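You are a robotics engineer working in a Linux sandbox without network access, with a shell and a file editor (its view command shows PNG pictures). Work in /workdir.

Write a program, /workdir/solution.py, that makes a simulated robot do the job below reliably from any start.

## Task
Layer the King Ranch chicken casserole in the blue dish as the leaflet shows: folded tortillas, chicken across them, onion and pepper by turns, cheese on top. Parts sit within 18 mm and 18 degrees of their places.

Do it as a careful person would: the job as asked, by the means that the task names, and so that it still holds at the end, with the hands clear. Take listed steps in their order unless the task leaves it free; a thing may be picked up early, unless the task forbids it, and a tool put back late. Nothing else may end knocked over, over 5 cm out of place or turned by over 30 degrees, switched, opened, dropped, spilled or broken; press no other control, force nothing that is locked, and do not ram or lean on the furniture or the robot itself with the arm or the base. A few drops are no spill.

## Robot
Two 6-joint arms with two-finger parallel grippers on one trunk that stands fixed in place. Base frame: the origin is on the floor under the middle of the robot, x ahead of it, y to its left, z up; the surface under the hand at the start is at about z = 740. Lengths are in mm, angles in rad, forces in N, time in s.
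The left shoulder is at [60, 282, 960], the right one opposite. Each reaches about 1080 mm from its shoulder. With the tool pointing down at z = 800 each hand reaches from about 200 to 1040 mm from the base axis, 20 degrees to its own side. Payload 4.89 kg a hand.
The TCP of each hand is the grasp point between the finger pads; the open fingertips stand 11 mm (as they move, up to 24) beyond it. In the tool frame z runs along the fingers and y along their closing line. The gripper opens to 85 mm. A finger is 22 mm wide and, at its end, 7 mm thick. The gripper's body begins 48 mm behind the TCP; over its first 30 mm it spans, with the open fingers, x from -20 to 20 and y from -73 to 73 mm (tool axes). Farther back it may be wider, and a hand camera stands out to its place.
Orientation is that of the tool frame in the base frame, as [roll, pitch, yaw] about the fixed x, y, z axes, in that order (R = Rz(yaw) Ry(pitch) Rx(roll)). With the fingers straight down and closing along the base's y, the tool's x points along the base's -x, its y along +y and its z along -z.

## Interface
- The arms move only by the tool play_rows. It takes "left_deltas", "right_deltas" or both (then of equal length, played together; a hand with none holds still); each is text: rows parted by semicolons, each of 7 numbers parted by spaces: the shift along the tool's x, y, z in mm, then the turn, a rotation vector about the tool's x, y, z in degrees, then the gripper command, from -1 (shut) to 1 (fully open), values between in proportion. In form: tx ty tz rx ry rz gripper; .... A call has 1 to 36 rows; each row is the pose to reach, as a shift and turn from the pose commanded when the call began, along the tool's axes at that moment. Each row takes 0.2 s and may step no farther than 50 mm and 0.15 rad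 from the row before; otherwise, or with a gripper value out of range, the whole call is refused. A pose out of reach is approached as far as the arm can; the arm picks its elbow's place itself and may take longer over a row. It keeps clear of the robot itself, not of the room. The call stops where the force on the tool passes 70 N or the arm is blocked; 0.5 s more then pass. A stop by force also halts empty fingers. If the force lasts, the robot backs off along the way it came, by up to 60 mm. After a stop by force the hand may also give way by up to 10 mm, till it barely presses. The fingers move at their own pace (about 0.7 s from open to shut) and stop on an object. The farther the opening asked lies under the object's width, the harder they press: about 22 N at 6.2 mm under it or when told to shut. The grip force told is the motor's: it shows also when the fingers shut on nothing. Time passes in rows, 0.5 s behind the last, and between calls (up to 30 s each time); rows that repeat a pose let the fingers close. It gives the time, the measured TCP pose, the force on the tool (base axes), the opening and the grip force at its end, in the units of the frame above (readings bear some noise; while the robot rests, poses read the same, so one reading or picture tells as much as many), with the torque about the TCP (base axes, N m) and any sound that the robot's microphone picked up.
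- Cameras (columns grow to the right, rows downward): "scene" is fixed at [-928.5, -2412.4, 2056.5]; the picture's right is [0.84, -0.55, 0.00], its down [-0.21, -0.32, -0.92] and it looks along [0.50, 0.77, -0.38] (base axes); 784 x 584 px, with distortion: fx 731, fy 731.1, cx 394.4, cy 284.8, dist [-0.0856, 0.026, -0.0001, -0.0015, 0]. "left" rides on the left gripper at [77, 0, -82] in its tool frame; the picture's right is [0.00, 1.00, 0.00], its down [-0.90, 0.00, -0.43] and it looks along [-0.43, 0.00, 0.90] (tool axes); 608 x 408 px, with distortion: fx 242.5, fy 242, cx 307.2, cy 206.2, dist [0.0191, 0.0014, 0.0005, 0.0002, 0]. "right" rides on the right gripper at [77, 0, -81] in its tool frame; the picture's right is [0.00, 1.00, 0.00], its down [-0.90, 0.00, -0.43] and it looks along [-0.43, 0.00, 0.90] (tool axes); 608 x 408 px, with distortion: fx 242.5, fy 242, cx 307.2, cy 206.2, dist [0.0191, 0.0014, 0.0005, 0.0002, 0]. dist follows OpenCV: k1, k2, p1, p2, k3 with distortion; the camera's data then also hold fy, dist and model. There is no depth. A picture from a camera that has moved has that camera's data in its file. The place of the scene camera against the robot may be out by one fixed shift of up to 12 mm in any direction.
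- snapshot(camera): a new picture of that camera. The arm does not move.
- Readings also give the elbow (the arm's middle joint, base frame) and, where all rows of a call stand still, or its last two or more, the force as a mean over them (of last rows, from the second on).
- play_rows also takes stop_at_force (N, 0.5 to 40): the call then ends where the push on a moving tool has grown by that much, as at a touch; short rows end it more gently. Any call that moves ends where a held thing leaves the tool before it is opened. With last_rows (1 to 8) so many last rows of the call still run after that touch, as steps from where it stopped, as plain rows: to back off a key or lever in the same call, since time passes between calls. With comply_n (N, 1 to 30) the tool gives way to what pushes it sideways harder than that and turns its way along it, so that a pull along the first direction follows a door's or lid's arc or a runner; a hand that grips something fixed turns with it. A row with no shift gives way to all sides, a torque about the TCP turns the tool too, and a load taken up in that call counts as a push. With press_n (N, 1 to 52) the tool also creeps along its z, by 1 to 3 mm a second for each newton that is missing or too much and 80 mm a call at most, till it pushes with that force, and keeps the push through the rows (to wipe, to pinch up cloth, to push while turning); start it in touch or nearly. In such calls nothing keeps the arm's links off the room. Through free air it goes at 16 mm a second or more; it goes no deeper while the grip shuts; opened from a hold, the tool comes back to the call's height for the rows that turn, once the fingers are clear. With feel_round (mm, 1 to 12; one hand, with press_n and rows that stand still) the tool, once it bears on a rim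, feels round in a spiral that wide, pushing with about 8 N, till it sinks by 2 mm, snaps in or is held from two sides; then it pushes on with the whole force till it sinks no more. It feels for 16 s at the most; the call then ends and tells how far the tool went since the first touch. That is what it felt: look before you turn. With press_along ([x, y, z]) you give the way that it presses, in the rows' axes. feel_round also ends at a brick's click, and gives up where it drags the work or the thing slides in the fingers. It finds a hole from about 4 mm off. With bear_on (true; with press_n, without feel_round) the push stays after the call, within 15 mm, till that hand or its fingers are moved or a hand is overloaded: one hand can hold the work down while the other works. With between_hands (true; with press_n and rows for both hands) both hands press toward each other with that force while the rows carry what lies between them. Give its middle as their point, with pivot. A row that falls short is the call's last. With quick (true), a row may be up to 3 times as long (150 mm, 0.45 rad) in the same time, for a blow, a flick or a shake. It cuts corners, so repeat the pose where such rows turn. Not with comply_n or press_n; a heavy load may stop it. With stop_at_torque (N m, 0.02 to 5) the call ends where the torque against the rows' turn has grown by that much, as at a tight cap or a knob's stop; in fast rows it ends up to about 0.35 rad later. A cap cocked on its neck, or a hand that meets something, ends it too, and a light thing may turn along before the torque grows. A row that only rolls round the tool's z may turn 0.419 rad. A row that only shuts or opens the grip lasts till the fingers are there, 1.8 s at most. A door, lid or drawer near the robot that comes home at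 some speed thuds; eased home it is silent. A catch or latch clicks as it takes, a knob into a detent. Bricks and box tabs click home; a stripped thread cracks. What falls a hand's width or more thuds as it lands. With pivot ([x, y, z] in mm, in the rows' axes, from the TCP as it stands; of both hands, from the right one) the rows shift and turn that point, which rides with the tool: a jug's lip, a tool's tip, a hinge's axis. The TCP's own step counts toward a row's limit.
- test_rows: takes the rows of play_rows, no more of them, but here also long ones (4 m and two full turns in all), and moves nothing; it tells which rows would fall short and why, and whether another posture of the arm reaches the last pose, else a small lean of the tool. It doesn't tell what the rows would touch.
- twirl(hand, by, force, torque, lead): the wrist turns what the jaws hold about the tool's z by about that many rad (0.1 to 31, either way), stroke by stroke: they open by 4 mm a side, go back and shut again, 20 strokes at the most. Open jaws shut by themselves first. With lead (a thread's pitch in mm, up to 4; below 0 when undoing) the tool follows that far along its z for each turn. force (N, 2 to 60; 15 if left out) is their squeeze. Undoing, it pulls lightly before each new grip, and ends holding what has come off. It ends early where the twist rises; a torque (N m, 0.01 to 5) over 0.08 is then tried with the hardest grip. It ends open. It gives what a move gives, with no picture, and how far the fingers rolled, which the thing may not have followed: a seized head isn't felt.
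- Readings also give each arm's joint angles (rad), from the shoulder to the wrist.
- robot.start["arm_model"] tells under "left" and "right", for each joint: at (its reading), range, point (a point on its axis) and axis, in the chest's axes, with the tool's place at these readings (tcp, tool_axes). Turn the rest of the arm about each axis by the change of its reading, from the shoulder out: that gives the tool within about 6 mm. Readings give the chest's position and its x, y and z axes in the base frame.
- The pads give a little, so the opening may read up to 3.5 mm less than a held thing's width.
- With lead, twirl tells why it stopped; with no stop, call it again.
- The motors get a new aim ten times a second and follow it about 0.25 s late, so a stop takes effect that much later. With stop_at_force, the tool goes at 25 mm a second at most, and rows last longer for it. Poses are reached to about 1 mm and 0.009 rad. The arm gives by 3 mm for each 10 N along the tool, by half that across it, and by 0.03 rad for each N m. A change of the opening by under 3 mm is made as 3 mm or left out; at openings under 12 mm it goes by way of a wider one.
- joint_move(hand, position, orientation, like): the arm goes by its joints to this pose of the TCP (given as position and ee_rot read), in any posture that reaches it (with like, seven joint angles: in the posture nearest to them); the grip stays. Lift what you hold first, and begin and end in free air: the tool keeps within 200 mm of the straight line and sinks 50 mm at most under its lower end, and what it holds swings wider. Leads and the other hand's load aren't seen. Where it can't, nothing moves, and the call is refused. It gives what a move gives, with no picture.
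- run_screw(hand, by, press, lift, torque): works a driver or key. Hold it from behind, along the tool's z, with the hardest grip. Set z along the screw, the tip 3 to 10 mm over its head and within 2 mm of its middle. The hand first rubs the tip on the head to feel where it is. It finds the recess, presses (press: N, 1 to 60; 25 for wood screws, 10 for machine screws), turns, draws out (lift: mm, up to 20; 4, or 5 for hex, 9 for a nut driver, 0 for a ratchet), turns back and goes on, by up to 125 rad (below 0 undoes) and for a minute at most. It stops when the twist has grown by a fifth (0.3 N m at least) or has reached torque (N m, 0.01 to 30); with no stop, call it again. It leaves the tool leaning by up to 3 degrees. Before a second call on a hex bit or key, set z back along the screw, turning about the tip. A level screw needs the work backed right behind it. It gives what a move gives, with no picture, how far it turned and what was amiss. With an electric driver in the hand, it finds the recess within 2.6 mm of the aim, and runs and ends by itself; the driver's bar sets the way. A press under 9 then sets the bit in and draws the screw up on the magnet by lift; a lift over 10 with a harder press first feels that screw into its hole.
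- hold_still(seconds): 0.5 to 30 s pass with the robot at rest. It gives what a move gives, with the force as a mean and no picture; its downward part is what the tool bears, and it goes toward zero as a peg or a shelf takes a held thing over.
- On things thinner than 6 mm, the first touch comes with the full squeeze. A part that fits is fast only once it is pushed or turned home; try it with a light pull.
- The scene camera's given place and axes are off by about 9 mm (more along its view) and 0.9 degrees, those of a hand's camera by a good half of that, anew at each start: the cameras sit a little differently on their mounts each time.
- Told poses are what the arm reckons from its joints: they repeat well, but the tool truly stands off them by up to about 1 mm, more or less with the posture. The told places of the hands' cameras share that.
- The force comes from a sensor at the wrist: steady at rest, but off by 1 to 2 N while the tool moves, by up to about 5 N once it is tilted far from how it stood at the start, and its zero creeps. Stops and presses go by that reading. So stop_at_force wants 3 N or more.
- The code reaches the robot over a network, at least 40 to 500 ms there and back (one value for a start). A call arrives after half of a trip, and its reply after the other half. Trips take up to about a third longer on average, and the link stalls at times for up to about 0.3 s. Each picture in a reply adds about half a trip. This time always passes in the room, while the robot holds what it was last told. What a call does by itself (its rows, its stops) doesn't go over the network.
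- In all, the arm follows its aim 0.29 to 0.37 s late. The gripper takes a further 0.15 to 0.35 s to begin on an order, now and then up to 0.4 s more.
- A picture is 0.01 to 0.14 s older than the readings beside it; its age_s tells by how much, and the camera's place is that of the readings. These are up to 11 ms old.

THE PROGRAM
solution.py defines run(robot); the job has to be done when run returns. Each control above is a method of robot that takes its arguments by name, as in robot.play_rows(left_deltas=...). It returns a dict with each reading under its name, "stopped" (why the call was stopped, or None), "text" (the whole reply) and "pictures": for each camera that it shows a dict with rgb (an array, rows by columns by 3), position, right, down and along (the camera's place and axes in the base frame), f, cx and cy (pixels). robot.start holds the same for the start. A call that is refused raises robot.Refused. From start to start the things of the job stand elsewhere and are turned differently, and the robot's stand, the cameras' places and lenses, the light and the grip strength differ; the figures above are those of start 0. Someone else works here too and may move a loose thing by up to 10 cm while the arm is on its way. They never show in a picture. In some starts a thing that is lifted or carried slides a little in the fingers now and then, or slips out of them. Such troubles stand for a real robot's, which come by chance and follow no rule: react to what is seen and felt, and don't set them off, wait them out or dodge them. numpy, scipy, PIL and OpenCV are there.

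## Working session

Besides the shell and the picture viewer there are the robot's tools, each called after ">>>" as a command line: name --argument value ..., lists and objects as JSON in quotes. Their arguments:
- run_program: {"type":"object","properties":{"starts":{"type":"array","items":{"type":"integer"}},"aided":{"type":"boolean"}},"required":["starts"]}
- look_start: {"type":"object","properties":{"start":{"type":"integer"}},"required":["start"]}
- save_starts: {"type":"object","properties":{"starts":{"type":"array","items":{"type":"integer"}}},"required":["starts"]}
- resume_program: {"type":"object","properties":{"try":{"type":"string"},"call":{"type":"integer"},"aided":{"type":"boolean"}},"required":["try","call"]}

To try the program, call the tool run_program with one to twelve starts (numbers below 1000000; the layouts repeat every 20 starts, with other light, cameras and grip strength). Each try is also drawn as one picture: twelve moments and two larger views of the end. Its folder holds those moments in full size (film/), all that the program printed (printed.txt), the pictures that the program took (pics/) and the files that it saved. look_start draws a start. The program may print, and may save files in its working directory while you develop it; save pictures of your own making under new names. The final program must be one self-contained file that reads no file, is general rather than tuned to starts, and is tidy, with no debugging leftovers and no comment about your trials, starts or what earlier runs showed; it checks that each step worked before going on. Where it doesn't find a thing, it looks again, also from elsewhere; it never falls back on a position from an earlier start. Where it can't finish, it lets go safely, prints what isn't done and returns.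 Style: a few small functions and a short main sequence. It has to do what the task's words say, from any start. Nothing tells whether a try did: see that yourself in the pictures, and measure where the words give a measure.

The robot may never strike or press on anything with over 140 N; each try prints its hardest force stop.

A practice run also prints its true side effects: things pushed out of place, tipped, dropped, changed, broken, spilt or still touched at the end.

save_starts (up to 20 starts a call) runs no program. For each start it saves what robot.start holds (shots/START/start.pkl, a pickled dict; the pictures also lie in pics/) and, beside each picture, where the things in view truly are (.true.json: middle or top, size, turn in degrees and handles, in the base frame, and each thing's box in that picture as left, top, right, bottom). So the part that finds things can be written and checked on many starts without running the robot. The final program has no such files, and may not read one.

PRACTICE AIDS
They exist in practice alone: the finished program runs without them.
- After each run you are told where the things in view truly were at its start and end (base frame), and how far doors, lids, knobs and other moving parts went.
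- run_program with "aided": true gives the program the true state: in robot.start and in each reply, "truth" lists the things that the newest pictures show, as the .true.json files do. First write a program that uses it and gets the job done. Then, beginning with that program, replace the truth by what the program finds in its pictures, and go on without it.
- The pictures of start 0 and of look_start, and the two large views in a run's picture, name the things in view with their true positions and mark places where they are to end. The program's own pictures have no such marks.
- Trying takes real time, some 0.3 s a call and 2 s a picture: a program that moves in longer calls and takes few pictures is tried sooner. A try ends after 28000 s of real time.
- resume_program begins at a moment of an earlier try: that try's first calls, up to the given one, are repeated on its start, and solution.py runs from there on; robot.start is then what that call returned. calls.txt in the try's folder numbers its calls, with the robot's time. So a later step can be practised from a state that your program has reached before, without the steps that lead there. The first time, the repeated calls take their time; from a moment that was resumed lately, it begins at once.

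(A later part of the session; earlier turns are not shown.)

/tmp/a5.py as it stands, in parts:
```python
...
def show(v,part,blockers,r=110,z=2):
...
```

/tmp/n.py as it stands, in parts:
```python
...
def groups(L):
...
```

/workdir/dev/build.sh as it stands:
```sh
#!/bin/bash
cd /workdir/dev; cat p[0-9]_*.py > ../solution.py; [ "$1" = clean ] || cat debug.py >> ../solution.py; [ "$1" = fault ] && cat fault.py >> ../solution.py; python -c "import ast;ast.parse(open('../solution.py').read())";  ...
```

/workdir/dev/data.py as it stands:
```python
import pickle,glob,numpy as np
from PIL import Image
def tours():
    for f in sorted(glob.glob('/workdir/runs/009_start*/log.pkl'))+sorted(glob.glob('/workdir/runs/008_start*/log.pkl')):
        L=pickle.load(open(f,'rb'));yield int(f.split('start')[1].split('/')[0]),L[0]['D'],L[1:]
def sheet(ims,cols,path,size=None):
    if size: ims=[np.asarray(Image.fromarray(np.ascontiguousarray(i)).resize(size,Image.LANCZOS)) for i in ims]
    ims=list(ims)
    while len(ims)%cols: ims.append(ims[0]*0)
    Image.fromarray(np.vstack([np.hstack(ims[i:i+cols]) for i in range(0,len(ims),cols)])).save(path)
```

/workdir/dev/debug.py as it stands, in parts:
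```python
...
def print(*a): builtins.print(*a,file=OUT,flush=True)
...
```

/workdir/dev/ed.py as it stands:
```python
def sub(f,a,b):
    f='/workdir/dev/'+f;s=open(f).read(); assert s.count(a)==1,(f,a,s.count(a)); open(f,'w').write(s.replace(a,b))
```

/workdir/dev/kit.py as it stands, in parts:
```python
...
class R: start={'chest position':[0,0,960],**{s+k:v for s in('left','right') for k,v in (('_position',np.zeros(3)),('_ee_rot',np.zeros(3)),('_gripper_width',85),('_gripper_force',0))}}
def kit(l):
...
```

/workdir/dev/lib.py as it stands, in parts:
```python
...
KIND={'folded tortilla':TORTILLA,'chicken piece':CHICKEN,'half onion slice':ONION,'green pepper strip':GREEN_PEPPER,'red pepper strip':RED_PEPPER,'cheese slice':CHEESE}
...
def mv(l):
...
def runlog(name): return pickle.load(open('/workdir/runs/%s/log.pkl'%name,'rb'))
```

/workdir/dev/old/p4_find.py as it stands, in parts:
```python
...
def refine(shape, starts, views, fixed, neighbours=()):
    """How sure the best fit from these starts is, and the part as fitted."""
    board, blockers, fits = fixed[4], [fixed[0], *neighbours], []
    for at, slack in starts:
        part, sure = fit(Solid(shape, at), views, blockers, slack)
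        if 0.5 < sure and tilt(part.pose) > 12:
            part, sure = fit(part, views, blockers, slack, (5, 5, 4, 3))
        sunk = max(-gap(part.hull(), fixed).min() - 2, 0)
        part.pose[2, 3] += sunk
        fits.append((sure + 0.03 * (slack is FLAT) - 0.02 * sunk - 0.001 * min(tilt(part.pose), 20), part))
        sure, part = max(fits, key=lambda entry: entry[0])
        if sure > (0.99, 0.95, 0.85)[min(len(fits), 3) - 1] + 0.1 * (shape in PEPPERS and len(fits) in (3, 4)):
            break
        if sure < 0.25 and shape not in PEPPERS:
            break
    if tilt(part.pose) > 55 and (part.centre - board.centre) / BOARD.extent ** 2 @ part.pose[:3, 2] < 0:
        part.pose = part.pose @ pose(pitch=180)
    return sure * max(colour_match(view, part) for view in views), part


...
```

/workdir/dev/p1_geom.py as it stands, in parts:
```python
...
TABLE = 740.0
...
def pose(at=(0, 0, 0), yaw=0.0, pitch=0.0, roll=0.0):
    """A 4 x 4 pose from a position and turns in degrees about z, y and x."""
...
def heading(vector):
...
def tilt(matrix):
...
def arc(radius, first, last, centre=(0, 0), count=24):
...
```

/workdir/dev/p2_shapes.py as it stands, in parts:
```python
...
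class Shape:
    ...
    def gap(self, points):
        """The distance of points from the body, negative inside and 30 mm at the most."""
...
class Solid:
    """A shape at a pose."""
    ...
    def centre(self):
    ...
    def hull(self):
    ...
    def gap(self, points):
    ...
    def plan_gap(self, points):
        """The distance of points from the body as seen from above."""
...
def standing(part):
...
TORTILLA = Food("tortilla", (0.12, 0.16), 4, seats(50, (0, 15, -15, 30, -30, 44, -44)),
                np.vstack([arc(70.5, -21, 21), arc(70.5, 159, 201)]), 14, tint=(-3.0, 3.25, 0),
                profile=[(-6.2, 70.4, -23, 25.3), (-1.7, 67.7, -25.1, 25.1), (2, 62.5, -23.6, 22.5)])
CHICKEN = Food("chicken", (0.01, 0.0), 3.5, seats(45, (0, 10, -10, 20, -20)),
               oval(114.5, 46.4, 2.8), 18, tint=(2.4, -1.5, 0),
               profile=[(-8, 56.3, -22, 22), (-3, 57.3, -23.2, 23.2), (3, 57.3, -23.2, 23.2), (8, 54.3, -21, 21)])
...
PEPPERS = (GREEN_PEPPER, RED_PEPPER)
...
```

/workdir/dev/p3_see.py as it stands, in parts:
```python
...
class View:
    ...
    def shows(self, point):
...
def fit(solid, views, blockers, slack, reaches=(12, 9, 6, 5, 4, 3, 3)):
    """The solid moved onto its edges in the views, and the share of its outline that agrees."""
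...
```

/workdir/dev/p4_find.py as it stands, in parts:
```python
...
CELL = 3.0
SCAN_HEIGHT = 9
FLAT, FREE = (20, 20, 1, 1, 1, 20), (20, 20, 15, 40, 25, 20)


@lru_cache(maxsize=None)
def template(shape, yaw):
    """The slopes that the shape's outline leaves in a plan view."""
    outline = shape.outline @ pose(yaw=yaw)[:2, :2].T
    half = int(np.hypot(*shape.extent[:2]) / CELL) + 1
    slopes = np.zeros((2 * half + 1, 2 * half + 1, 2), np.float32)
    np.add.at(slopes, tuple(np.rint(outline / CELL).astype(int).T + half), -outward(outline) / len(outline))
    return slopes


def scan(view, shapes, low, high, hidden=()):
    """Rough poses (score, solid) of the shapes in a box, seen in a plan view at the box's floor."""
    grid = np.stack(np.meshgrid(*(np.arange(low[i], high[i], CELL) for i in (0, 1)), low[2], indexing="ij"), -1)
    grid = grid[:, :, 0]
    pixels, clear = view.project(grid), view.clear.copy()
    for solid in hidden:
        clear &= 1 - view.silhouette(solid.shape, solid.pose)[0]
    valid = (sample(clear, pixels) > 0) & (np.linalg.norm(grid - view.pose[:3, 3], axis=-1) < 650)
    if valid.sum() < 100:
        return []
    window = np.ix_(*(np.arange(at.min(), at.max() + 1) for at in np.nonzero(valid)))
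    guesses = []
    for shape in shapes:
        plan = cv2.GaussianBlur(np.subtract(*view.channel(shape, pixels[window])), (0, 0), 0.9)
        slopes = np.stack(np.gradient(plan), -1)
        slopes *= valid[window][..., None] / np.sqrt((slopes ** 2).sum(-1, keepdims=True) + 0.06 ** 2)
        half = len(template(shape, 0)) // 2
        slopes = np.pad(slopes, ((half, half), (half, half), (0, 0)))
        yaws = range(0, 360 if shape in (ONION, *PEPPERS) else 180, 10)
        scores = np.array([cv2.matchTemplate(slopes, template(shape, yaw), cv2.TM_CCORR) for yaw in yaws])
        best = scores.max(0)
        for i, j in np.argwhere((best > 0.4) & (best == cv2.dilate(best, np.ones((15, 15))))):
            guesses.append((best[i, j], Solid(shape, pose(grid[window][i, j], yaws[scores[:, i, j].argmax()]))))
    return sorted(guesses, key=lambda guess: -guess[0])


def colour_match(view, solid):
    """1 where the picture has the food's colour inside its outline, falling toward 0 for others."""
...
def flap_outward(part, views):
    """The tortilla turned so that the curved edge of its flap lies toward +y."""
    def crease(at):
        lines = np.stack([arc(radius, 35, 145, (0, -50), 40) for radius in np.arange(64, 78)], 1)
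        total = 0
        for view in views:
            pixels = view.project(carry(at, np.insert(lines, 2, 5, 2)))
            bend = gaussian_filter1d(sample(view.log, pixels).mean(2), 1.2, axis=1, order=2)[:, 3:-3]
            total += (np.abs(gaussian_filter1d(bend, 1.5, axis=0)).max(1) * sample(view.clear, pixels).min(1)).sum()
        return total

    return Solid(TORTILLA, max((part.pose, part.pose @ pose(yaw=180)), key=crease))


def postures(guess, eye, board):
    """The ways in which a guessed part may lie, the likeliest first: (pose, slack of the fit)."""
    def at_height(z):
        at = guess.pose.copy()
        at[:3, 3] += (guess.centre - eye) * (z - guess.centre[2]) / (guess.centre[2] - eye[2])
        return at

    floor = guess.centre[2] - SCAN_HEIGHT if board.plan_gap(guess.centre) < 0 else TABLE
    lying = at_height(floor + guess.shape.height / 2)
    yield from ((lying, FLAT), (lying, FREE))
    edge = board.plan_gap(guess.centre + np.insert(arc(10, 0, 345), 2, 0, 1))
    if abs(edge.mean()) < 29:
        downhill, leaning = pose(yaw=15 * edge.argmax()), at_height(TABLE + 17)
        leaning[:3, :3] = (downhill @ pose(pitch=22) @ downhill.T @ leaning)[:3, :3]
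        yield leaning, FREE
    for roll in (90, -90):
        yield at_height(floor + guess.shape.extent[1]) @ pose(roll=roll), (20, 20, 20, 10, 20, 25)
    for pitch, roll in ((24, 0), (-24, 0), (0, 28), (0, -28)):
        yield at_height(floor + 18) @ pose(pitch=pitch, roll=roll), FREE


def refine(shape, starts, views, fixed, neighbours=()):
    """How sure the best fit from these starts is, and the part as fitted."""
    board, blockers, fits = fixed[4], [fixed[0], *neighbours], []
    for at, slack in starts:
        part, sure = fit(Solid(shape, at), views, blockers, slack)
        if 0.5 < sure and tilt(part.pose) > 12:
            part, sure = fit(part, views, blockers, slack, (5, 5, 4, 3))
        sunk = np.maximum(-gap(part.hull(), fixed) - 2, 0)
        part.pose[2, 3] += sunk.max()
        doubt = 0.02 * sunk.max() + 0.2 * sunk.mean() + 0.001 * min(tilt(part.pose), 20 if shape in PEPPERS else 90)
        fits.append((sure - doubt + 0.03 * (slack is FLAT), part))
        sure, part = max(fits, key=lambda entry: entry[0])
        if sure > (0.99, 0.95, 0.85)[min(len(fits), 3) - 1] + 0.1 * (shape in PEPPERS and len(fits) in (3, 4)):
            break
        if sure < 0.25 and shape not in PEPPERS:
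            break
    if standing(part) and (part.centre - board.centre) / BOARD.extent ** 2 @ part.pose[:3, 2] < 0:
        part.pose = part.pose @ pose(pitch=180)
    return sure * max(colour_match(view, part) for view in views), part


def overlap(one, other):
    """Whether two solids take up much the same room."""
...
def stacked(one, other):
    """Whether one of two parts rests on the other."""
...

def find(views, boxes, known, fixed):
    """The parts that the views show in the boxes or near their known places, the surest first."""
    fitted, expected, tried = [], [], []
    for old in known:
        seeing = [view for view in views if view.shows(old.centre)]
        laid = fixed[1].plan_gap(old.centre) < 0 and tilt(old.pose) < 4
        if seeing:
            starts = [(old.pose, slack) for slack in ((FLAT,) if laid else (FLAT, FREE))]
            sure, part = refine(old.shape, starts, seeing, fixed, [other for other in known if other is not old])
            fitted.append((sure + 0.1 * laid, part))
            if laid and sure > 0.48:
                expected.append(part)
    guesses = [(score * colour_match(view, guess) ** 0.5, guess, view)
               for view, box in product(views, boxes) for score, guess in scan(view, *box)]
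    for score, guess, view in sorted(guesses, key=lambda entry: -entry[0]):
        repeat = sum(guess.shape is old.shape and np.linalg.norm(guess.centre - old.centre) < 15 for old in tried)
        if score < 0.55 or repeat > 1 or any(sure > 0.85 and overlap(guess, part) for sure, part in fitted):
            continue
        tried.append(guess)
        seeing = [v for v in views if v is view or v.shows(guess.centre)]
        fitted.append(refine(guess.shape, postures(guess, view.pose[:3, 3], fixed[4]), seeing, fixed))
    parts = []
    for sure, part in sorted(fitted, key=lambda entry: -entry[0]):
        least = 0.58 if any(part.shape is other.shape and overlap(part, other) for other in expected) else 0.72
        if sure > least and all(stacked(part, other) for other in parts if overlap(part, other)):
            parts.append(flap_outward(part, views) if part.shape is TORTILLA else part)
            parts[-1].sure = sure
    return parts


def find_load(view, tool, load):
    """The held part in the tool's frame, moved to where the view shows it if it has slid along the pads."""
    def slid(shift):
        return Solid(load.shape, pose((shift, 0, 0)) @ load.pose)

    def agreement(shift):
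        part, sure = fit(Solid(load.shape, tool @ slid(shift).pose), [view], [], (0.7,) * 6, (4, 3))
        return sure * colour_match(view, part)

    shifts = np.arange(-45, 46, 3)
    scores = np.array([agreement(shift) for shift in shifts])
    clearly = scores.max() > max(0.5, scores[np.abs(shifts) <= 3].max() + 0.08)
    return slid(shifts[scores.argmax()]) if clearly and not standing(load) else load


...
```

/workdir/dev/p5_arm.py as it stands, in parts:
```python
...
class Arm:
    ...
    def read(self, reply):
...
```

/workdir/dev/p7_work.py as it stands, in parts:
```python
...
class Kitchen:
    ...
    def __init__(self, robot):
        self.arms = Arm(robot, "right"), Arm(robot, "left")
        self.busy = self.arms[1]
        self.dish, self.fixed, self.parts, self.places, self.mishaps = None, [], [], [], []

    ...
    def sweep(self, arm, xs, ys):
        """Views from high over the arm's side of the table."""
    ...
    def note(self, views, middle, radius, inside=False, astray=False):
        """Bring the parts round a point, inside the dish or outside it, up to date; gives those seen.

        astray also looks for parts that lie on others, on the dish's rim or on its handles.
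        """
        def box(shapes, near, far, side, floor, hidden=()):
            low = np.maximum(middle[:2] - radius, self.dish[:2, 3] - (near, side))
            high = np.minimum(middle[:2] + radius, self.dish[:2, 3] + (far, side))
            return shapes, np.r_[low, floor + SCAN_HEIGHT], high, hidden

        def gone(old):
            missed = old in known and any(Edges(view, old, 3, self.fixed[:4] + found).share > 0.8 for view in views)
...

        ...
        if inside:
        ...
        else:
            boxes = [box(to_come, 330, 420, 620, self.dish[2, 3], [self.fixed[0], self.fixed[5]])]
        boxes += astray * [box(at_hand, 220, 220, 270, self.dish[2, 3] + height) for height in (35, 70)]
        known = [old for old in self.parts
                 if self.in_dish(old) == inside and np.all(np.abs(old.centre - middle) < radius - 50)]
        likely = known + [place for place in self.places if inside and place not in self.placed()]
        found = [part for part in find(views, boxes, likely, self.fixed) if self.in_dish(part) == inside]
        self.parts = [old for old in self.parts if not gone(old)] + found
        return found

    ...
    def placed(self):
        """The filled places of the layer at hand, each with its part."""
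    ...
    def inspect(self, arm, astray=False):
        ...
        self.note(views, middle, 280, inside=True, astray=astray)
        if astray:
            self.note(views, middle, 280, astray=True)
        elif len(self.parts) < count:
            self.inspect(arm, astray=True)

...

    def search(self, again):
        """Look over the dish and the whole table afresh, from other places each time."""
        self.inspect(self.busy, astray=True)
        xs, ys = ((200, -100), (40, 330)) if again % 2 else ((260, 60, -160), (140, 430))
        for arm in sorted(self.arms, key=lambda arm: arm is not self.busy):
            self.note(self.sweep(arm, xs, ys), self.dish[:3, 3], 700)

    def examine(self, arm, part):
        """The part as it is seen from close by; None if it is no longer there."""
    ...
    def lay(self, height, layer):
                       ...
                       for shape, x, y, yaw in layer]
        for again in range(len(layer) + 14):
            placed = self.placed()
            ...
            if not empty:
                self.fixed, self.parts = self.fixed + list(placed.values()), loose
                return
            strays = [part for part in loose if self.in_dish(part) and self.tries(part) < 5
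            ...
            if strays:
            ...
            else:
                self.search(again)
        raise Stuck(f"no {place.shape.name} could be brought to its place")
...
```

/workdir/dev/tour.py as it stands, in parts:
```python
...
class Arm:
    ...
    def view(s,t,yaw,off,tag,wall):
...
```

```bash
cd /workdir/runs; grep -E "FAULT|DRAG|SEARCH|GONE|> None|put None|pick False|RESULT|END|Not fin" 019_start22/log.txt | cut -c1-120; echo; awk '/plan . chicken/{f=1} f' 019_start37/log.txt | grep -vE "grip|inhand|ASTRAY None|TRAVEL" | cut -c1-200 | tail -n +12 | head -56
```

```text
  FAULT dropped at [ 29.5 -25.5 874.2]
  put None
  FAULT dropped at [ 81.7 108.8 874.3]
  put None
  FAULT dropped at [ 15.5 -50.4 875.7]
  put None
  FAULT dropped at [ -40.9 -150.1  868.4]
  put None
  put None
  FAULT dropped at [ 40.9 -62.9 869. ]
  put None
  put None
RESULT worst 4 []
END t=1684 cpu=505

  put chicken@[-33.9  62.  785. ] y90 t0
  seen chi -33 62 785 y90 t0 | chi 36 62 785 y89 t0
  truth chi 35 60 785 y-91 t0 | chi -34 60 785 y-90 t0
  plan 2 chicken@[ 33.9 -62.  785. ] y90 t0 -> right cost 1.8 open 59 tilt 0 held [-0.   0.  15.4]  cpu 0
#166 t=411 examine chicken@[ 190.  -256.1  763.1] y90 t0 1.01 err [0.8 1.4 0.1] tilt 0
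  plan 1 chicken@[ 33.9 -62.  785. ] y90 t0 -> right cost 1.8 open 59 tilt 0 held [-0.   0.  15.4]  cpu 0
  pick True last 0.94 1.1
  FAULT dropped at [ 124.3 -175.8  868.2]
  put None
  plan 2 chicken@[ 33.9 -62.  785. ] y90 t0 -> right cost 1.8 open 59 tilt 0 held [-0.   0.  15.4]  cpu 0
#186 t=454 examine chicken@[ 121.5 -175.7  762.8] y91 t0 1.00 err [ 0.3  1.8 -0.2] tilt 0
  plan 1 chicken@[ 33.9 -62.  785. ] y90 t0 -> right cost 1.8 open 59 tilt 0 held [-0.   0.  15.4]  cpu 0
  pick True last 0.96 1.1
  put chicken@[ 33.9 -62.  785. ] y90 t0
  seen chi 32 -62 785 y91 t0 | chi 36 62 785 y89 t0 | chi -34 62 785 y90 t0
  truth chi 35 60 785 y-91 t0 | chi -34 60 785 y-90 t0 | chi 31 -64 785 y-90 t0
  plan 1 chicken@[-34.1 -62.  785. ] y90 t0 -> right cost 2.3 open 59 tilt 1 held [-0.   0.  15.4]  cpu 0
#206 t=499 examine chicken@[  29.9 -256.2  762.5] y90 t1 0.99 err [ 0.7  1.3 -0.5] tilt 0
  plan 1 chicken@[-34.1 -62.  785. ] y90 t0 -> right cost 2.3 open 59 tilt 1 held [-0.   0.  15.4]  cpu 0
  pick True last 0.95 0.8
  FAULT dropped at [-21.8 -99.3 867.3]
  put None
  ASTRAY True ['chicken@[ 32.5 -62.2 785.1] y91 t0 1.05 err [1.4 1.4 0.1] tilt 0', 'chicken@[ 36.3  62.  785.7] y89 t0 0.99 err [1.1 1.5 0.7] tilt 0', 'chicken@[-33.2  62.2 785.3] y91 t0 0.99 err [0.6
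  seen chi 33 -62 785 y91 t0 | chi 36 62 786 y89 t0 | chi -33 62 785 y91 t0
  truth chi 35 60 785 y-91 t0 | chi -50 -80 798 y65 t90 | chi -34 60 785 y-90 t0 | chi 31 -64 785 y-90 t0
  ASTRAY True ['chicken@[ 32.3 -62.2 785.2] y91 t0 1.04 err [1.1 1.3 0.2] tilt 0', 'chicken@[-33.5  62.2 785.4] y90 t0 1.00 err [0.3 1.7 0.4] tilt 0', 'chicken@[ 36.   61.8 786. ] y89 t0 0.99 err [0.8
  seen chi 32 -62 785 y91 t0 | chi -34 62 785 y90 t0 | chi 36 62 786 y89 t0
  truth chi 35 60 785 y-91 t0 | chi -50 -80 798 y65 t90 | chi -34 60 785 y-90 t0 | chi 31 -64 785 y-90 t0
  SEARCH [0, 3, 3, 1, 1, 3]
  ASTRAY True ['chicken@[ 32.2 -61.7 785. ] y91 t0 1.06 err [ 1.   1.9 -0. ] tilt 0', 'chicken@[ 36.   61.6 785.9] y90 t0 0.99 err [0.8 1.1 0.9] tilt 0', 'chicken@[-33.3  61.8 785. ] y91 t0 0.97 err [
  seen chi 32 -62 785 y91 t0 | chi 36 62 786 y90 t0 | chi -33 62 785 y91 t0
  truth chi 35 60 785 y-91 t0 | chi -50 -80 798 y65 t90 | chi -34 60 785 y-90 t0 | chi 31 -64 785 y-90 t0
  SEARCH [0, 3, 3, 1, 1, 3]
  ASTRAY True ['chicken@[ 32.3 -62.2 785.1] y91 t0 1.05 err [1.1 1.4 0.1] tilt 0', 'chicken@[-33.5  62.5 785.2] y90 t0 1.00 err [0.4 2.  0.2] tilt 0', 'chicken@[ 35.9  61.9 786.1] y89 t0 0.99 err [0.8
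  seen chi 32 -62 785 y91 t0 | chi -33 62 785 y90 t0 | chi 36 62 786 y89 t0 | chi -49 -78 797 y-115 t87
  truth chi 35 60 785 y-91 t0 | chi -50 -80 798 y65 t90 | chi -34 60 785 y-90 t0 | chi 31 -64 785 y-90 t0
  SEARCH [0, 4, 3, 1, 1, 3]
  plan 1 chicken@[-34.1 -62.  785. ] y90 t0 -> left cost 14.5 open 32 tilt 3 held [10.  -0.  17.9]  cpu 25
  ASTRAY True ['chicken@[ 32.3 -61.9 784.8] y91 t0 1.06 err [ 1.1  1.7 -0.2] tilt 0', 'chicken@[-33.9  61.3 785.2] y90 t0 1.02 err [-0.1  0.8  0.2] tilt 0', 'chicken@[ 35.9  61.6 786. ] y89 t1 1.00 er
  seen chi 32 -62 785 y91 t0 | chi -34 61 785 y90 t0 | chi 36 62 786 y89 t1
  truth chi 35 60 785 y-91 t0 | chi -50 -80 798 y65 t90 | chi -34 60 785 y-90 t0 | chi 31 -64 785 y-90 t0
#331 t=956 examine GONE chicken@[-49.4 -78.  797.3] y-115 t87 None None
  ASTRAY True ['chicken@[ 32.4 -61.9 784.7] y91 t0 1.03 err [ 1.3  1.6 -0.3] tilt 0', 'chicken@[-33.2  61.7 784.9] y91 t0 0.99 err [ 0.6  1.2 -0.1] tilt 0', 'chicken@[ 36.1  61.8 785.9] y90 t1 0.99 er
  seen chi 32 -62 785 y91 t0 | chi -33 62 785 y91 t0 | chi 36 62 786 y90 t1
  truth chi 35 60 785 y-91 t0 | chi -50 -80 798 y65 t90 | chi -34 60 785 y-90 t0 | chi 31 -64 785 y-90 t0
  SEARCH [0, 3, 3, 1, 1, 3]
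  ASTRAY True ['chicken@[ 32.5 -62.2 784.9] y91 t0 1.04 err [ 1.3  1.3 -0.1] tilt 0', 'chicken@[ 36.1  62.2 786.2] y89 t1 1.00 err [0.9 1.7 1.2] tilt 0', 'chicken@[-33.3  62.9 785.1] y90 t0 0.98 err [
  seen chi 32 -62 785 y91 t0 | chi 36 62 786 y89 t1 | chi -33 63 785 y90 t0 | chi -49 -78 797 y-115 t87
  truth chi 35 60 785 y-91 t0 | chi -50 -80 798 y65 t90 | chi -34 60 785 y-90 t0 | chi 31 -64 785 y-90 t0
  SEARCH [0, 4, 3, 1, 1, 3]
  plan 1 chicken@[-34.1 -62.  785. ] y90 t0 -> left cost 14.5 open 32 tilt 3 held [10.  -0.  17.9]  cpu 22
  ASTRAY True ['chicken@[ 32.5 -62.  784.6] y91 t1 1.03 err [ 1.3  1.5 -0.4] tilt 0', 'chicken@[ 35.9  62.1 786.1] y90 t1 0.98 err [0.7 1.6 1.1] tilt 0', 'chicken@[-33.1  61.9 784.3] y91 t0 0.98 err [
  seen chi 32 -62 785 y91 t1 | chi 36 62 786 y90 t1 | chi -33 62 784 y91 t0
  truth chi 35 60 785 y-91 t0 | chi -50 -80 798 y65 t90 | chi -34 60 785 y-90 t0 | chi 31 -64 785 y-90 t0
#409 t=1253 examine GONE chicken@[-49.2 -78.1 797.2] y-115 t87 None None
  ASTRAY True ['chicken@[ 32.5 -62.  784.5] y91 t1 1.04 err [ 1.3  1.5 -0.5] tilt 0', 'chicken@[-33.1  62.2 784.4] y91 t1 1.00 err [ 0.7  1.7 -0.6] tilt 0', 'chicken@[ 36.  62. 786.] y90 t1 0.99 err [
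```

```bash
cd /workdir/dev; cat > /tmp/a9.py <<'EOF'
import sys;sys.path.insert(0,'/workdir/dev');sys.path.insert(0,'/tmp')
import lib
from kit import *
from n import groups
from a5 import show
L=runlog('019_start37');G=groups(L)
ge=[g for g in G if L[g[0]]['tag']=='examine' and 300<L[g[0]]['n']<335][0];gi=[g for g in G if L[g[0]]['tag']=='inspect' and len(g)==4 and L[g[0]]['n']>210][0]
K=kit(L[ge[0]]);p=[p for p in K.parts if standing(p) and p.shape is CHICKEN][0];rows=[]
for g in (ge,gi):
    V=[mv(L[i]) for i in g];q,s=fit(p,V,K.fixed[:1],FREE);print(s,q.centre-K.dish[:3,3],tilt(q.pose),refine(CHICKEN,[(p.pose,FLAT),(p.pose,FREE)],V,K.fixed)[0],[round(colour_match(v,q),2) for v in V],gap(q.hull(),K.fixed).min())
    ims=[show(v,q,K.fixed[:1],90,2) for v in V];rows.append(np.hstack(ims+[ims[0]*0]*(4-len(ims))))
Image.fromarray(np.vstack(rows)).save('/tmp/o.png')
EOF
python /tmp/a9.py
```

```text
{'name': 'folded tortilla', 'centre': [608.0, 204.0, 809.0], 'size': [50.0, 141.0, 14.0], 'yaw': -90.0, 'tilt': 24, 'foot_top_z': [774.0, 843.0]}
0.7182250589541191 [-49.7 -78.5  41.3] 85.18271568140777 0.5872439895062136 [np.float64(1.0), np.float64(0.94), np.float64(0.75)] -3.9783092424637703
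0.841613391737767 [-49.5 -78.6  41.9] 86.6172011724916 0.7549957949032342 [np.float64(1.0), np.float64(1.0), np.float64(0.63), np.float64(1.0)] -3.480670599434549
```

View /tmp/o.png

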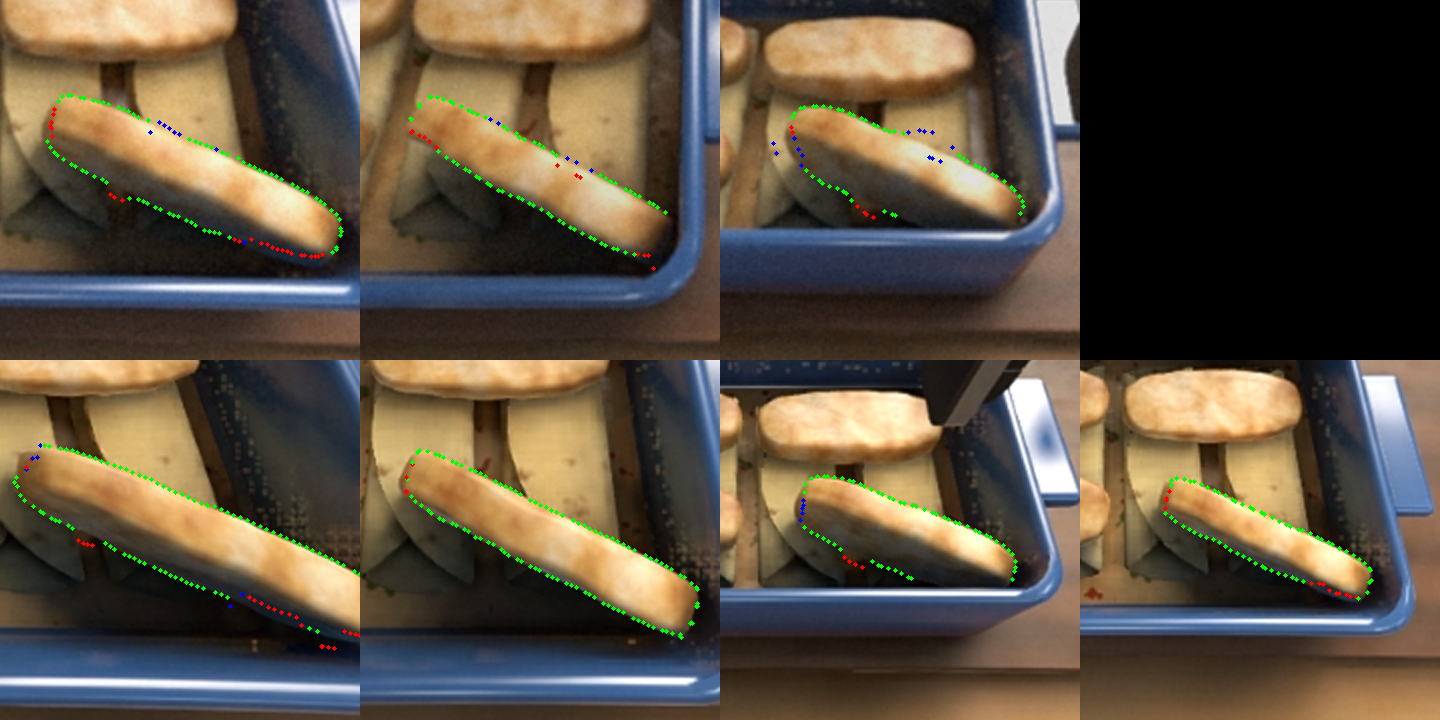

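```bash
cd /workdir/dev; python - <<'EOF'
from ed import sub
sub('p4_find.py','0.001 * min(tilt(part.pose), 20 if shape in PEPPERS else 90)','0.001 * min(tilt(part.pose), 20)')
sub('p4_find.py','''        fitted.append(refine(guess.shape, postures(guess, view.pose[:3, 3], fixed[4]), seeing, fixed))
''','''        sure, part = refine(guess.shape, postures(guess, view.pose[:3, 3], fixed[4]), seeing, fixed)
        fitted.append((sure - 0.06 * (standing(part) and part.shape not in PEPPERS), part))
''')
sub('p4_find.py','''        laid = fixed[1].plan_gap(old.centre) < 0 and tilt(old.pose) < 4
''','''        inside = fixed[1].plan_gap(old.centre) < 0
        laid = inside and tilt(old.pose) < 4
''')
sub('p4_find.py','if laid and sure > 0.48:','if inside and sure > 0.48:')
EOF
cat > /tmp/b1.py <<'EOF'
import sys;sys.path.insert(0,'/workdir/dev');sys.path.insert(0,'/tmp')
import lib
from kit import *
from n import groups
L=runlog('019_start37');G=groups(L)
for g in [g for g in G if L[g[0]]['tag']=='inspect' and len(g)==4 and L[g[0]]['n']>210][:4]:
    K=kit(L[g[0]]);V=[mv(L[i]) for i in g];c=K.dish[:3,3]+(-50,-80,44)
    print(L[g[0]]['n'],L[g[0]]['side'],end=' ')
    for z in (22,35,70):
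        print('z',z,[max([round(float(s*colour_match(v,p)**.5),2) for s,p in scan(v,[CHICKEN],np.r_[c[:2]-120,754+9+z],c[:2]+150) if np.linalg.norm((p.centre-c)[:2])<35] or [0]) for v in V],end=' ')
    print()
EOF
python /tmp/b1.py; echo squash; sed 's/^L=runlog/import functools\nlib.template=functools.lru_cache(None)(lambda sh,yaw,_t=lib.template:_t(Shape(sh.outline*(1,.55),10),yaw))\nL=runlog/' /tmp/b1.py > /tmp/b2.py; python /tmp/b2.py
```

```text
222 right z 22 [0.65, 0.66, 0.67, 0.64] z 35 [0.62, 0.61, 0.62, 0.62] z 70 [0.56, 0.68, 0.57, 0.59] 
230 right z 22 [0.65, 0.66, 0.63, 0.64] z 35 [0.65, 0.62, 0.62, 0.61] z 70 [0.57, 0.68, 0.6, 0.51] 
255 left z 22 [0.63, 0.65, 0.67, 0.63] z 35 [0.66, 0.66, 0.67, 0.61] z 70 [0.63, 0.69, 0.58, 0] 
288 right z 22 [0.66, 0.66, 0.65, 0.64] z 35 [0.65, 0.61, 0.64, 0.62] z 70 [0.6, 0.68, 0.59, 0.5] 
squash
222 right z 22 [0.84, 0.85, 0.86, 0.85] z 35 [0.86, 0.84, 0.84, 0.82] z 70 [0.77, 0.75, 0.82, 0.78] 
230 right z 22 [0.85, 0.84, 0.83, 0.84] z 35 [0.86, 0.83, 0.84, 0.81] z 70 [0.78, 0.74, 0.83, 0.77] 
255 left z 22 [0.85, 0.82, 0.76, 0.82] z 35 [0.87, 0.8, 0.75, 0.82] z 70 [0.79, 0.72, 0.71, 0.76] 
288 right z 22 [0.86, 0.84, 0.83, 0.84] z 35 [0.87, 0.82, 0.85, 0.8] z 70 [0.78, 0.74, 0.83, 0.76] 
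```

```bash
cd /workdir/dev; python - <<'EOF'
from ed import sub
sub('p4_find.py','''def template(shape, yaw):
    """The slopes that the shape's outline leaves in a plan view."""
    outline = shape.outline @ pose(yaw=yaw)[:2, :2].T
''','''def template(shape, yaw, roll):
    """The slopes that the shape's outline leaves in a plan view; rolled on edge it looks about half as wide."""
    outline = shape.outline * (1, 0.55 if roll else 1) @ pose(yaw=yaw)[:2, :2].T
''')
sub('p4_find.py','def scan(view, shapes, low, high, hidden=()):','def scan(view, shapes, low, high, hidden=(), roll=0):')
sub('p4_find.py','len(template(shape, 0)) // 2','len(template(shape, 0, roll)) // 2')
sub('p4_find.py','template(shape, yaw), cv2','template(shape, yaw, roll), cv2')
sub('p4_find.py','''            guesses.append((best[i, j], Solid(shape, pose(grid[window][i, j], yaws[scores[:, i, j].argmax()]))))
''','''            at = pose(grid[window][i, j], yaws[scores[:, i, j].argmax()], roll=roll)
            guesses.append((best[i, j], Solid(shape, at)))
''')
s=open('p4_find.py').read();a,b=s.index("    floor = guess.centre[2] - SCAN_HEIGHT"),s.index("def refine")
s=s[:a]+'''    if standing(guess):
        return [(guess.pose @ pose(roll=roll), UPRIGHT) for roll in (0, 180)]
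    floor = guess.centre[2] - SCAN_HEIGHT if board.plan_gap(guess.centre) < 0 else TABLE
    ways = [(at_height(floor + guess.shape.height / 2), slack) for slack in (FLAT, FREE)]
    edge = board.plan_gap(guess.centre + np.insert(arc(10, 0, 345), 2, 0, 1))
    if abs(edge.mean()) < 29:
        downhill, leaning = pose(yaw=15 * edge.argmax()), at_height(TABLE + 17)
        leaning[:3, :3] = (downhill @ pose(pitch=22) @ downhill.T @ leaning)[:3, :3]
        ways.append((leaning, FREE))
    if guess.shape in PEPPERS:
        ways += [(at_height(floor + 12) @ pose(roll=roll), UPRIGHT) for roll in (90, -90)]
    return ways + [(at_height(floor + 18) @ pose(pitch=pitch, roll=roll), FREE)
                   for pitch, roll in ((24, 0), (-24, 0), (0, 28), (0, -28))]


'''+s[b:];open('p4_find.py','w').write(s)
sub('p4_find.py','FLAT, FREE = (20, 20, 1, 1, 1, 20), (20, 20, 15, 40, 25, 20)','FLAT, FREE, UPRIGHT = (20, 20, 1, 1, 1, 20), (20, 20, 15, 40, 25, 20), (20, 20, 20, 10, 20, 25)')
sub('p4_find.py','''        repeat = sum(guess.shape is old.shape and np.linalg.norm(guess.centre - old.centre) < 15 for old in tried)
''','''        repeat = sum(guess.shape is old.shape and standing(guess) == standing(old)
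                     and np.linalg.norm(guess.centre - old.centre) < 15 for old in tried)
''')
sub('p4_find.py','''        fitted.append((sure - 0.06 * (standing(part) and part.shape not in PEPPERS), part))
''','''        fitted.append((sure - 0.03 * standing(guess), part))
''')
sub('p7_work.py','''        astray also looks for parts that lie on others, on the dish's rim or on its handles.
        """
        def box(shapes, near, far, side, floor, hidden=()):''','''        astray also looks for parts that stand on edge or lie on others, on the dish's rim or on its handles.
        """
        def box(shapes, near, far, side, floor, hidden=(), roll=0):''')
sub('p7_work.py','high, hidden\n','high, hidden, roll\n')
sub('p7_work.py','''        boxes += astray * [box(at_hand, 220, 220, 270, self.dish[2, 3] + height) for height in (35, 70)]
''','''        if astray:
            boxes += [box(at_hand, 220, 220, 270, self.dish[2, 3] + height, roll=roll)
                      for height, roll in ((35, 0), (70, 0), (20, 90), (50, 90))]
''')
EOF
cat > /tmp/b3.py <<'EOF'
import sys;sys.path.insert(0,'/workdir/dev');sys.path.insert(0,'/tmp')
from kit import *
from n import groups
L=runlog('015_start2');G=groups(L);k=0
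for g in G:
    T=[t for i in g for t in L[i]['truth'] if t['name'].startswith('chick') and 60<t['tilt']<120]
    if not T or L[g[0]]['tag'] not in('deliver','inspect'): continue
    c=np.array(T[0]['centre']);K=kit(L[g[0]]);V=[mv(L[i]) for i in g];k+=1
    if k>3: break
    print(L[g[0]]['tag'],[(p.shape.name,p.centre-c,round(tilt(p.pose)),round(p.sure,2)) for p in K.note(V,c,260,astray=True) if np.linalg.norm(p.centre-c)<50])
L=runlog('019_start37');G=groups(L)
for ge in [g for g in G if L[g[0]]['tag']=='examine' and 300<L[g[0]]['n']<420 and len(g)==3]:
    K=kit(L[ge[0]]);p=[p for p in K.parts if standing(p) and p.shape is CHICKEN][0]
    print('examine',[(q.centre-p.centre,round(q.sure,2)) for q in K.note([mv(L[i]) for i in ge],p.centre,190,True) if standing(q)])
EOF
python /tmp/b3.py; time python /tmp/a4.py '019_*' '015_*' | awk '{k[$1]++; if (k[$1]<6) print}'
```

```text
deliver [('chicken', array([-1. ,  0.3, -0.8]), 90, np.float64(0.85))]
inspect []
inspect []
examine [(array([0.6, 0.6, 0.1]), np.float64(0.61))]
111 inspections 10 bad
015_start17 176 3 EXTRA tortill [-8.5 92.7 40.7] t23 0.60
019_start22 501 4 MISS red pep [ -0.3 -52.   47. ] t0
019_start37 222 4 EXTRA chicken [ 29.6 -60.7  39.9] t56 0.63
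019_start37 255 4 MISS chicken [-49.8 -79.5  44. ] t90
019_start37 325 4 MISS chicken [-49.8 -79.5  44. ] t90
019_start37 333 4 MISS chicken [-49.8 -79.5  44. ] t90
019_start37 403 4 MISS chicken [-49.8 -79.5  44. ] t90Traceback (most recent call last):
  File "/tmp/b3.py", line 13, in <module>
    K=kit(L[ge[0]]);p=[p for p in K.parts if standing(p) and p.shape is CHICKEN][0]
                      ~~~~~~~~~~~~~~~~~~~~~~~~~~~~~~~~~~~~~~~~~~~~~~~~~~~~~~~~~~^^^
IndexError: list index out of range

real	7m26.193s
user	10m28.033s
sys	0m27.368s
```

```bash
cd /workdir/dev; cat > /tmp/b4.py <<'EOF'
import sys;sys.path.insert(0,'/workdir/dev');sys.path.insert(0,'/tmp')
import lib
from kit import *
from n import groups
L=runlog('019_start37')
_r=lib.refine
for n in (255,325,333):
    g=[g for g in groups(L) if L[g[0]]['tag']=='inspect' and L[g[0]]['n']==n][0]
    K=kit(L[g[0]]);V=[mv(L[i]) for i in g];R=[];c=K.dish[:3,3]+(-50,-80,44)
    def rf(sh,starts,*a,**k):
        r=_r(sh,starts,*a,**k);R.append((*r,starts[0][0],len(starts)));return r
    lib.refine=rf;t=time.process_time()
    F=K.note(V,K.dish[:3,3],280,inside=True,astray=True);print(n,len(R),'fits cpu %.0f'%(time.process_time()-t))
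    for s,p,st,k in sorted(R,key=lambda r:-r[0]):
        if np.linalg.norm((p.centre-c)[:2])<30 and s>.5: print('  %.2f'%s,p.centre-c,'%.0f %.0f'%(heading(p.pose[:3,0]),tilt(p.pose)),'from',st[:3,3]-c,k,'raw %.2f'%fit(p,V,K.fixed[:1],FLAT,(3,))[1],'sunk %.1f'%gap(p.hull(),K.fixed).min())
EOF
python /tmp/b4.py
```

```text
255 67 fits cpu 24
  0.73 [ 0.9  1.5 -0.9] -115 86 from [  1.  -7. -15.] 2 raw 0.80 sunk -2.0
  0.73 [ 0.9  1.5 -0.9] -115 86 from [  1. -19. -15.] 2 raw 0.80 sunk -2.0
  0.73 [ 0.9  1.6 -0.9] -115 86 from [ 1.  8. 15.] 2 raw 0.80 sunk -2.0
  0.73 [ 0.8  1.5 -0.9] -115 86 from [ 1.  5. 15.] 2 raw 0.80 sunk -2.0
  0.73 [ 0.9  1.5 -0.9] -115 86 from [  1.  -1. -15.] 2 raw 0.80 sunk -2.0
  0.66 [ 1.4 -1.3  6.9] 66 81 from [ 16. -10. -15.] 2 raw 0.72 sunk -4.0
  0.54 [ 17.8   9.5 -13.3] 64 0 from [ 19.  14. -13.] 7 raw 0.52 sunk 0.1
325 68 fits cpu 23
  0.73 [ 0.9  1.5 -0.9] -115 86 from [ 1.  8. 15.] 2 raw 0.79 sunk -2.0
  0.72 [ 0.8  1.4 -0.9] -115 86 from [  1. -19. -15.] 2 raw 0.79 sunk -2.0
  0.72 [ 0.8  1.4 -0.9] -115 86 from [  1.  -7. -15.] 2 raw 0.78 sunk -2.0
  0.72 [ 0.8  1.4 -0.9] -115 86 from [ 1.  5. 15.] 2 raw 0.79 sunk -2.0
  0.72 [ 0.9  1.5 -0.9] -115 86 from [  1.  -1. -15.] 2 raw 0.79 sunk -2.0
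  0.55 [ 2.9  4.3 16.6] -115 83 from [ 16. -13. -15.] 2 raw 0.60 sunk 3.0
  0.51 [ 18.6  11.  -13.3] 65 0 from [ 22.  14. -13.] 7 raw 0.49 sunk 0.1
333 72 fits cpu 25
  0.68 [ 1.   1.1 -0.8] -115 86 from [ 1.  8. 15.] 2 raw 0.79 sunk -2.0
  0.67 [ 0.9  1.1 -0.8] -115 86 from [  1.  -7. -15.] 2 raw 0.79 sunk -2.0
  0.67 [ 0.9  1.  -0.7] -115 85 from [ -2.  -7. -15.] 2 raw 0.79 sunk -2.0
  0.63 [ 1.2 -2.1  6.8] -114 80 from [ 13. -13. -15.] 2 raw 0.71 sunk -5.0
  0.59 [-1.3 -2.2  1. ] 64 87 from [ 1. -1. 15.] 2 raw 0.70 sunk -5.0
  0.57 [ 5.8 12.1  0.7] -115 86 from [10. 23. 15.] 2 raw 0.69 sunk -2.0
```

```bash
cd /workdir/dev; python - <<'EOF'
from ed import sub
s=open('p4_find.py').read();a,b=s.index("def find(views"),s.index("def find_load")
s=s[:a]+'''def choose(fitted, expected, least):
    """The fits that can be believed together, the surest first; less is asked where a part is expected."""
    parts = []
    for sure, part in sorted(fitted, key=lambda entry: -entry[0]):
        rivals = [other for other in parts if overlap(part, other)]
        instead = not rivals and any(part.shape is other.shape and overlap(part, other) for other in expected)
        if sure > (PLAUSIBLE if instead or part in expected else least) and all(stacked(part, r) for r in rivals):
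            parts.append(part)
            part.sure = sure
    return parts


def find(views, boxes, known, fixed, least):
    """The parts that the views show in the boxes or near their known places, the surest first."""
    fitted, expected, tried = [], [], []
    for old in known:
        seeing = [view for view in views if view.shows(old.centre)]
        inside = fixed[1].plan_gap(old.centre) < 0
        laid = inside and tilt(old.pose) < 4
        if seeing:
            starts = [(old.pose, slack) for slack in ((FLAT,) if laid else (FLAT, FREE))]
            sure, part = refine(old.shape, starts, seeing, fixed, [other for other in known if other is not old])
            fitted.append((sure + 0.1 * laid, part))
            if inside and sure + 0.1 * laid > PLAUSIBLE:
                expected.append(part)
    guesses = [(score * colour_match(view, guess) ** 0.5, guess, view)
               for view, box in product(views, boxes) for score, guess in scan(view, *box)]
    for score, guess, view in sorted(guesses, key=lambda entry: -entry[0]):
        repeat = sum(guess.shape is old.shape and standing(guess) == standing(old)
                     and np.linalg.norm(guess.centre - old.centre) < 15 for old in tried)
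        if score > 0.55 and repeat < 2 and not any(sure > 0.85 and overlap(guess, part) for sure, part in fitted):
            tried.append(guess)
            seeing = [other for other in views if other is view or other.shows(guess.centre)]
            fitted.append(refine(guess.shape, postures(guess, view.pose[:3, 3], fixed[4]), seeing, fixed))
    return [flap_outward(part, views) if part.shape is TORTILLA else part for part in choose(fitted, expected, least)]


'''+s[b:];open('p4_find.py','w').write(s)
sub('p4_find.py','''    return Solid(TORTILLA, max((part.pose, part.pose @ pose(yaw=180)), key=crease))''','''    part.pose = max((part.pose, part.pose @ pose(yaw=180)), key=crease)
    return part''')
sub('p4_find.py','SCAN_HEIGHT = 9\n','SCAN_HEIGHT = 9\nSURE, PLAUSIBLE = 0.72, 0.58\n')
sub('p7_work.py','''        found = [part for part in find(views, boxes, likely, self.fixed) if''','''        least = SURE - 0.06 * min(self.searches, 2) * astray
        found = [part for part in find(views, boxes, likely, self.fixed, least) if''')
sub('p7_work.py','''        self.busy = self.arms[1]
''','''        self.busy, self.searches = self.arms[1], 0
''')
sub('p7_work.py','''    def search(self, again):
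        """Look over the dish and the whole table afresh, from other places each time."""''','''    def search(self):
        """Look over the dish and the whole table afresh, from other places and with a more open mind each time."""''')
sub('p7_work.py','if again % 2 else','if self.searches % 2 else')
sub('p7_work.py','''            self.note(self.sweep(arm, xs, ys), self.dish[:3, 3], 700)
''','''            self.note(self.sweep(arm, xs, ys), self.dish[:3, 3], 700)
        self.searches += 1
''')
sub('p7_work.py','self.search(again)','self.search()')
sub('p7_work.py','for again in range(len(layer) + 14):','for _ in range(len(layer) + 14):')
sub('p7_work.py','''self.fixed, self.parts = self.fixed + list(placed.values()), loose
''','''self.fixed, self.parts, self.searches = self.fixed + list(placed.values()), loose, 0
''')
EOF
cat > /tmp/b5.py <<'EOF'
import sys;sys.path.insert(0,'/workdir/dev');sys.path.insert(0,'/tmp')
import lib
from kit import *
from n import groups
from multiprocessing import Pool
def f(a):
    name,n,k=a;L=runlog(name)
    g=[g for g in groups(L) if L[g[0]]['tag']=='inspect' and L[g[0]]['n']==n][0]
    K=kit(L[g[0]]);V=[mv(L[i]) for i in g];K.searches=k
    F=K.note(V,K.dish[:3,3],280,inside=True,astray=True)
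    T=[(t['name'][:3],np.array(t['centre'])-K.dish[:3,3],t['tilt']) for t in L[g[0]]['truth'] if t['name'] in KIND and KIND[t['name']] in [p.shape for p in K.places] and K.fixed[1].plan_gap(np.array(t['centre']))<15]
    return name,n,k,' | '.join('%s %s t%.0f %.2f'%(p.shape.name[:3],np.rint(p.centre-K.dish[:3,3]),tilt(p.pose),p.sure) for p in F),T if n==501 else ''
with Pool(2) as P_:
    for r in P_.map(f,[('019_start37',222,2),('019_start37',255,0),('019_start37',333,1),('015_start17',93,2),('015_start17',176,2),('019_start22',501,0)],1): print(*r)
EOF
python /tmp/b5.py
```

```text
019_start37 222 2 chi [ 33. -62.  31.] t0 1.05 | chi [36. 62. 32.] t0 0.99 | chi [-33.  62.  31.] t0 0.99 | chi [-49. -78.  43.] t87 0.80 | chi [ 30. -61.  40.] t56 0.66 
019_start37 255 0 chi [ 32. -62.  31.] t0 1.06 | chi [36. 62. 32.] t0 0.99 | chi [-33.  62.  31.] t0 0.97 | chi [-49. -78.  43.] t86 0.73 
019_start37 333 1 chi [ 32. -62.  31.] t0 1.03 | chi [-33.  62.  31.] t0 0.99 | chi [36. 62. 32.] t1 0.99 | chi [-49. -79.  43.] t86 0.68 
015_start17 93 2 tor [  0. -93.  14.] t1 1.04 | tor [-1. 92. 14.] t1 0.71 | tor [26. 84. 52.] t25 0.67 
015_start17 176 2 tor [  0. -93.  14.] t1 1.03 | tor [-1. 94. 15.] t0 0.73 | tor [21. 92. 53.] t22 0.71 
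019_start22 501 0 gre [-2. 47. 45.] t0 1.02 | oni [-1. 97. 45.] t1 1.00 | oni [ 38. -57.  58.] t3 0.91 | oni [  1. -96.  45.] t0 0.81 [('hal', array([  1.7, -97. ,  47. ]), 0), ('hal', array([-0.3, 96. , 47. ]), 0), ('hal', array([ 38.7, -59. ,  61. ]), 0), ('gre', array([-1.3, 46. , 47. ]), 0), ('red', array([ -0.3, -52. ,  47. ]), 0)]
```

```bash
cd /workdir/dev; ./build.sh fault
```

```text
1297 ../solution.py
```

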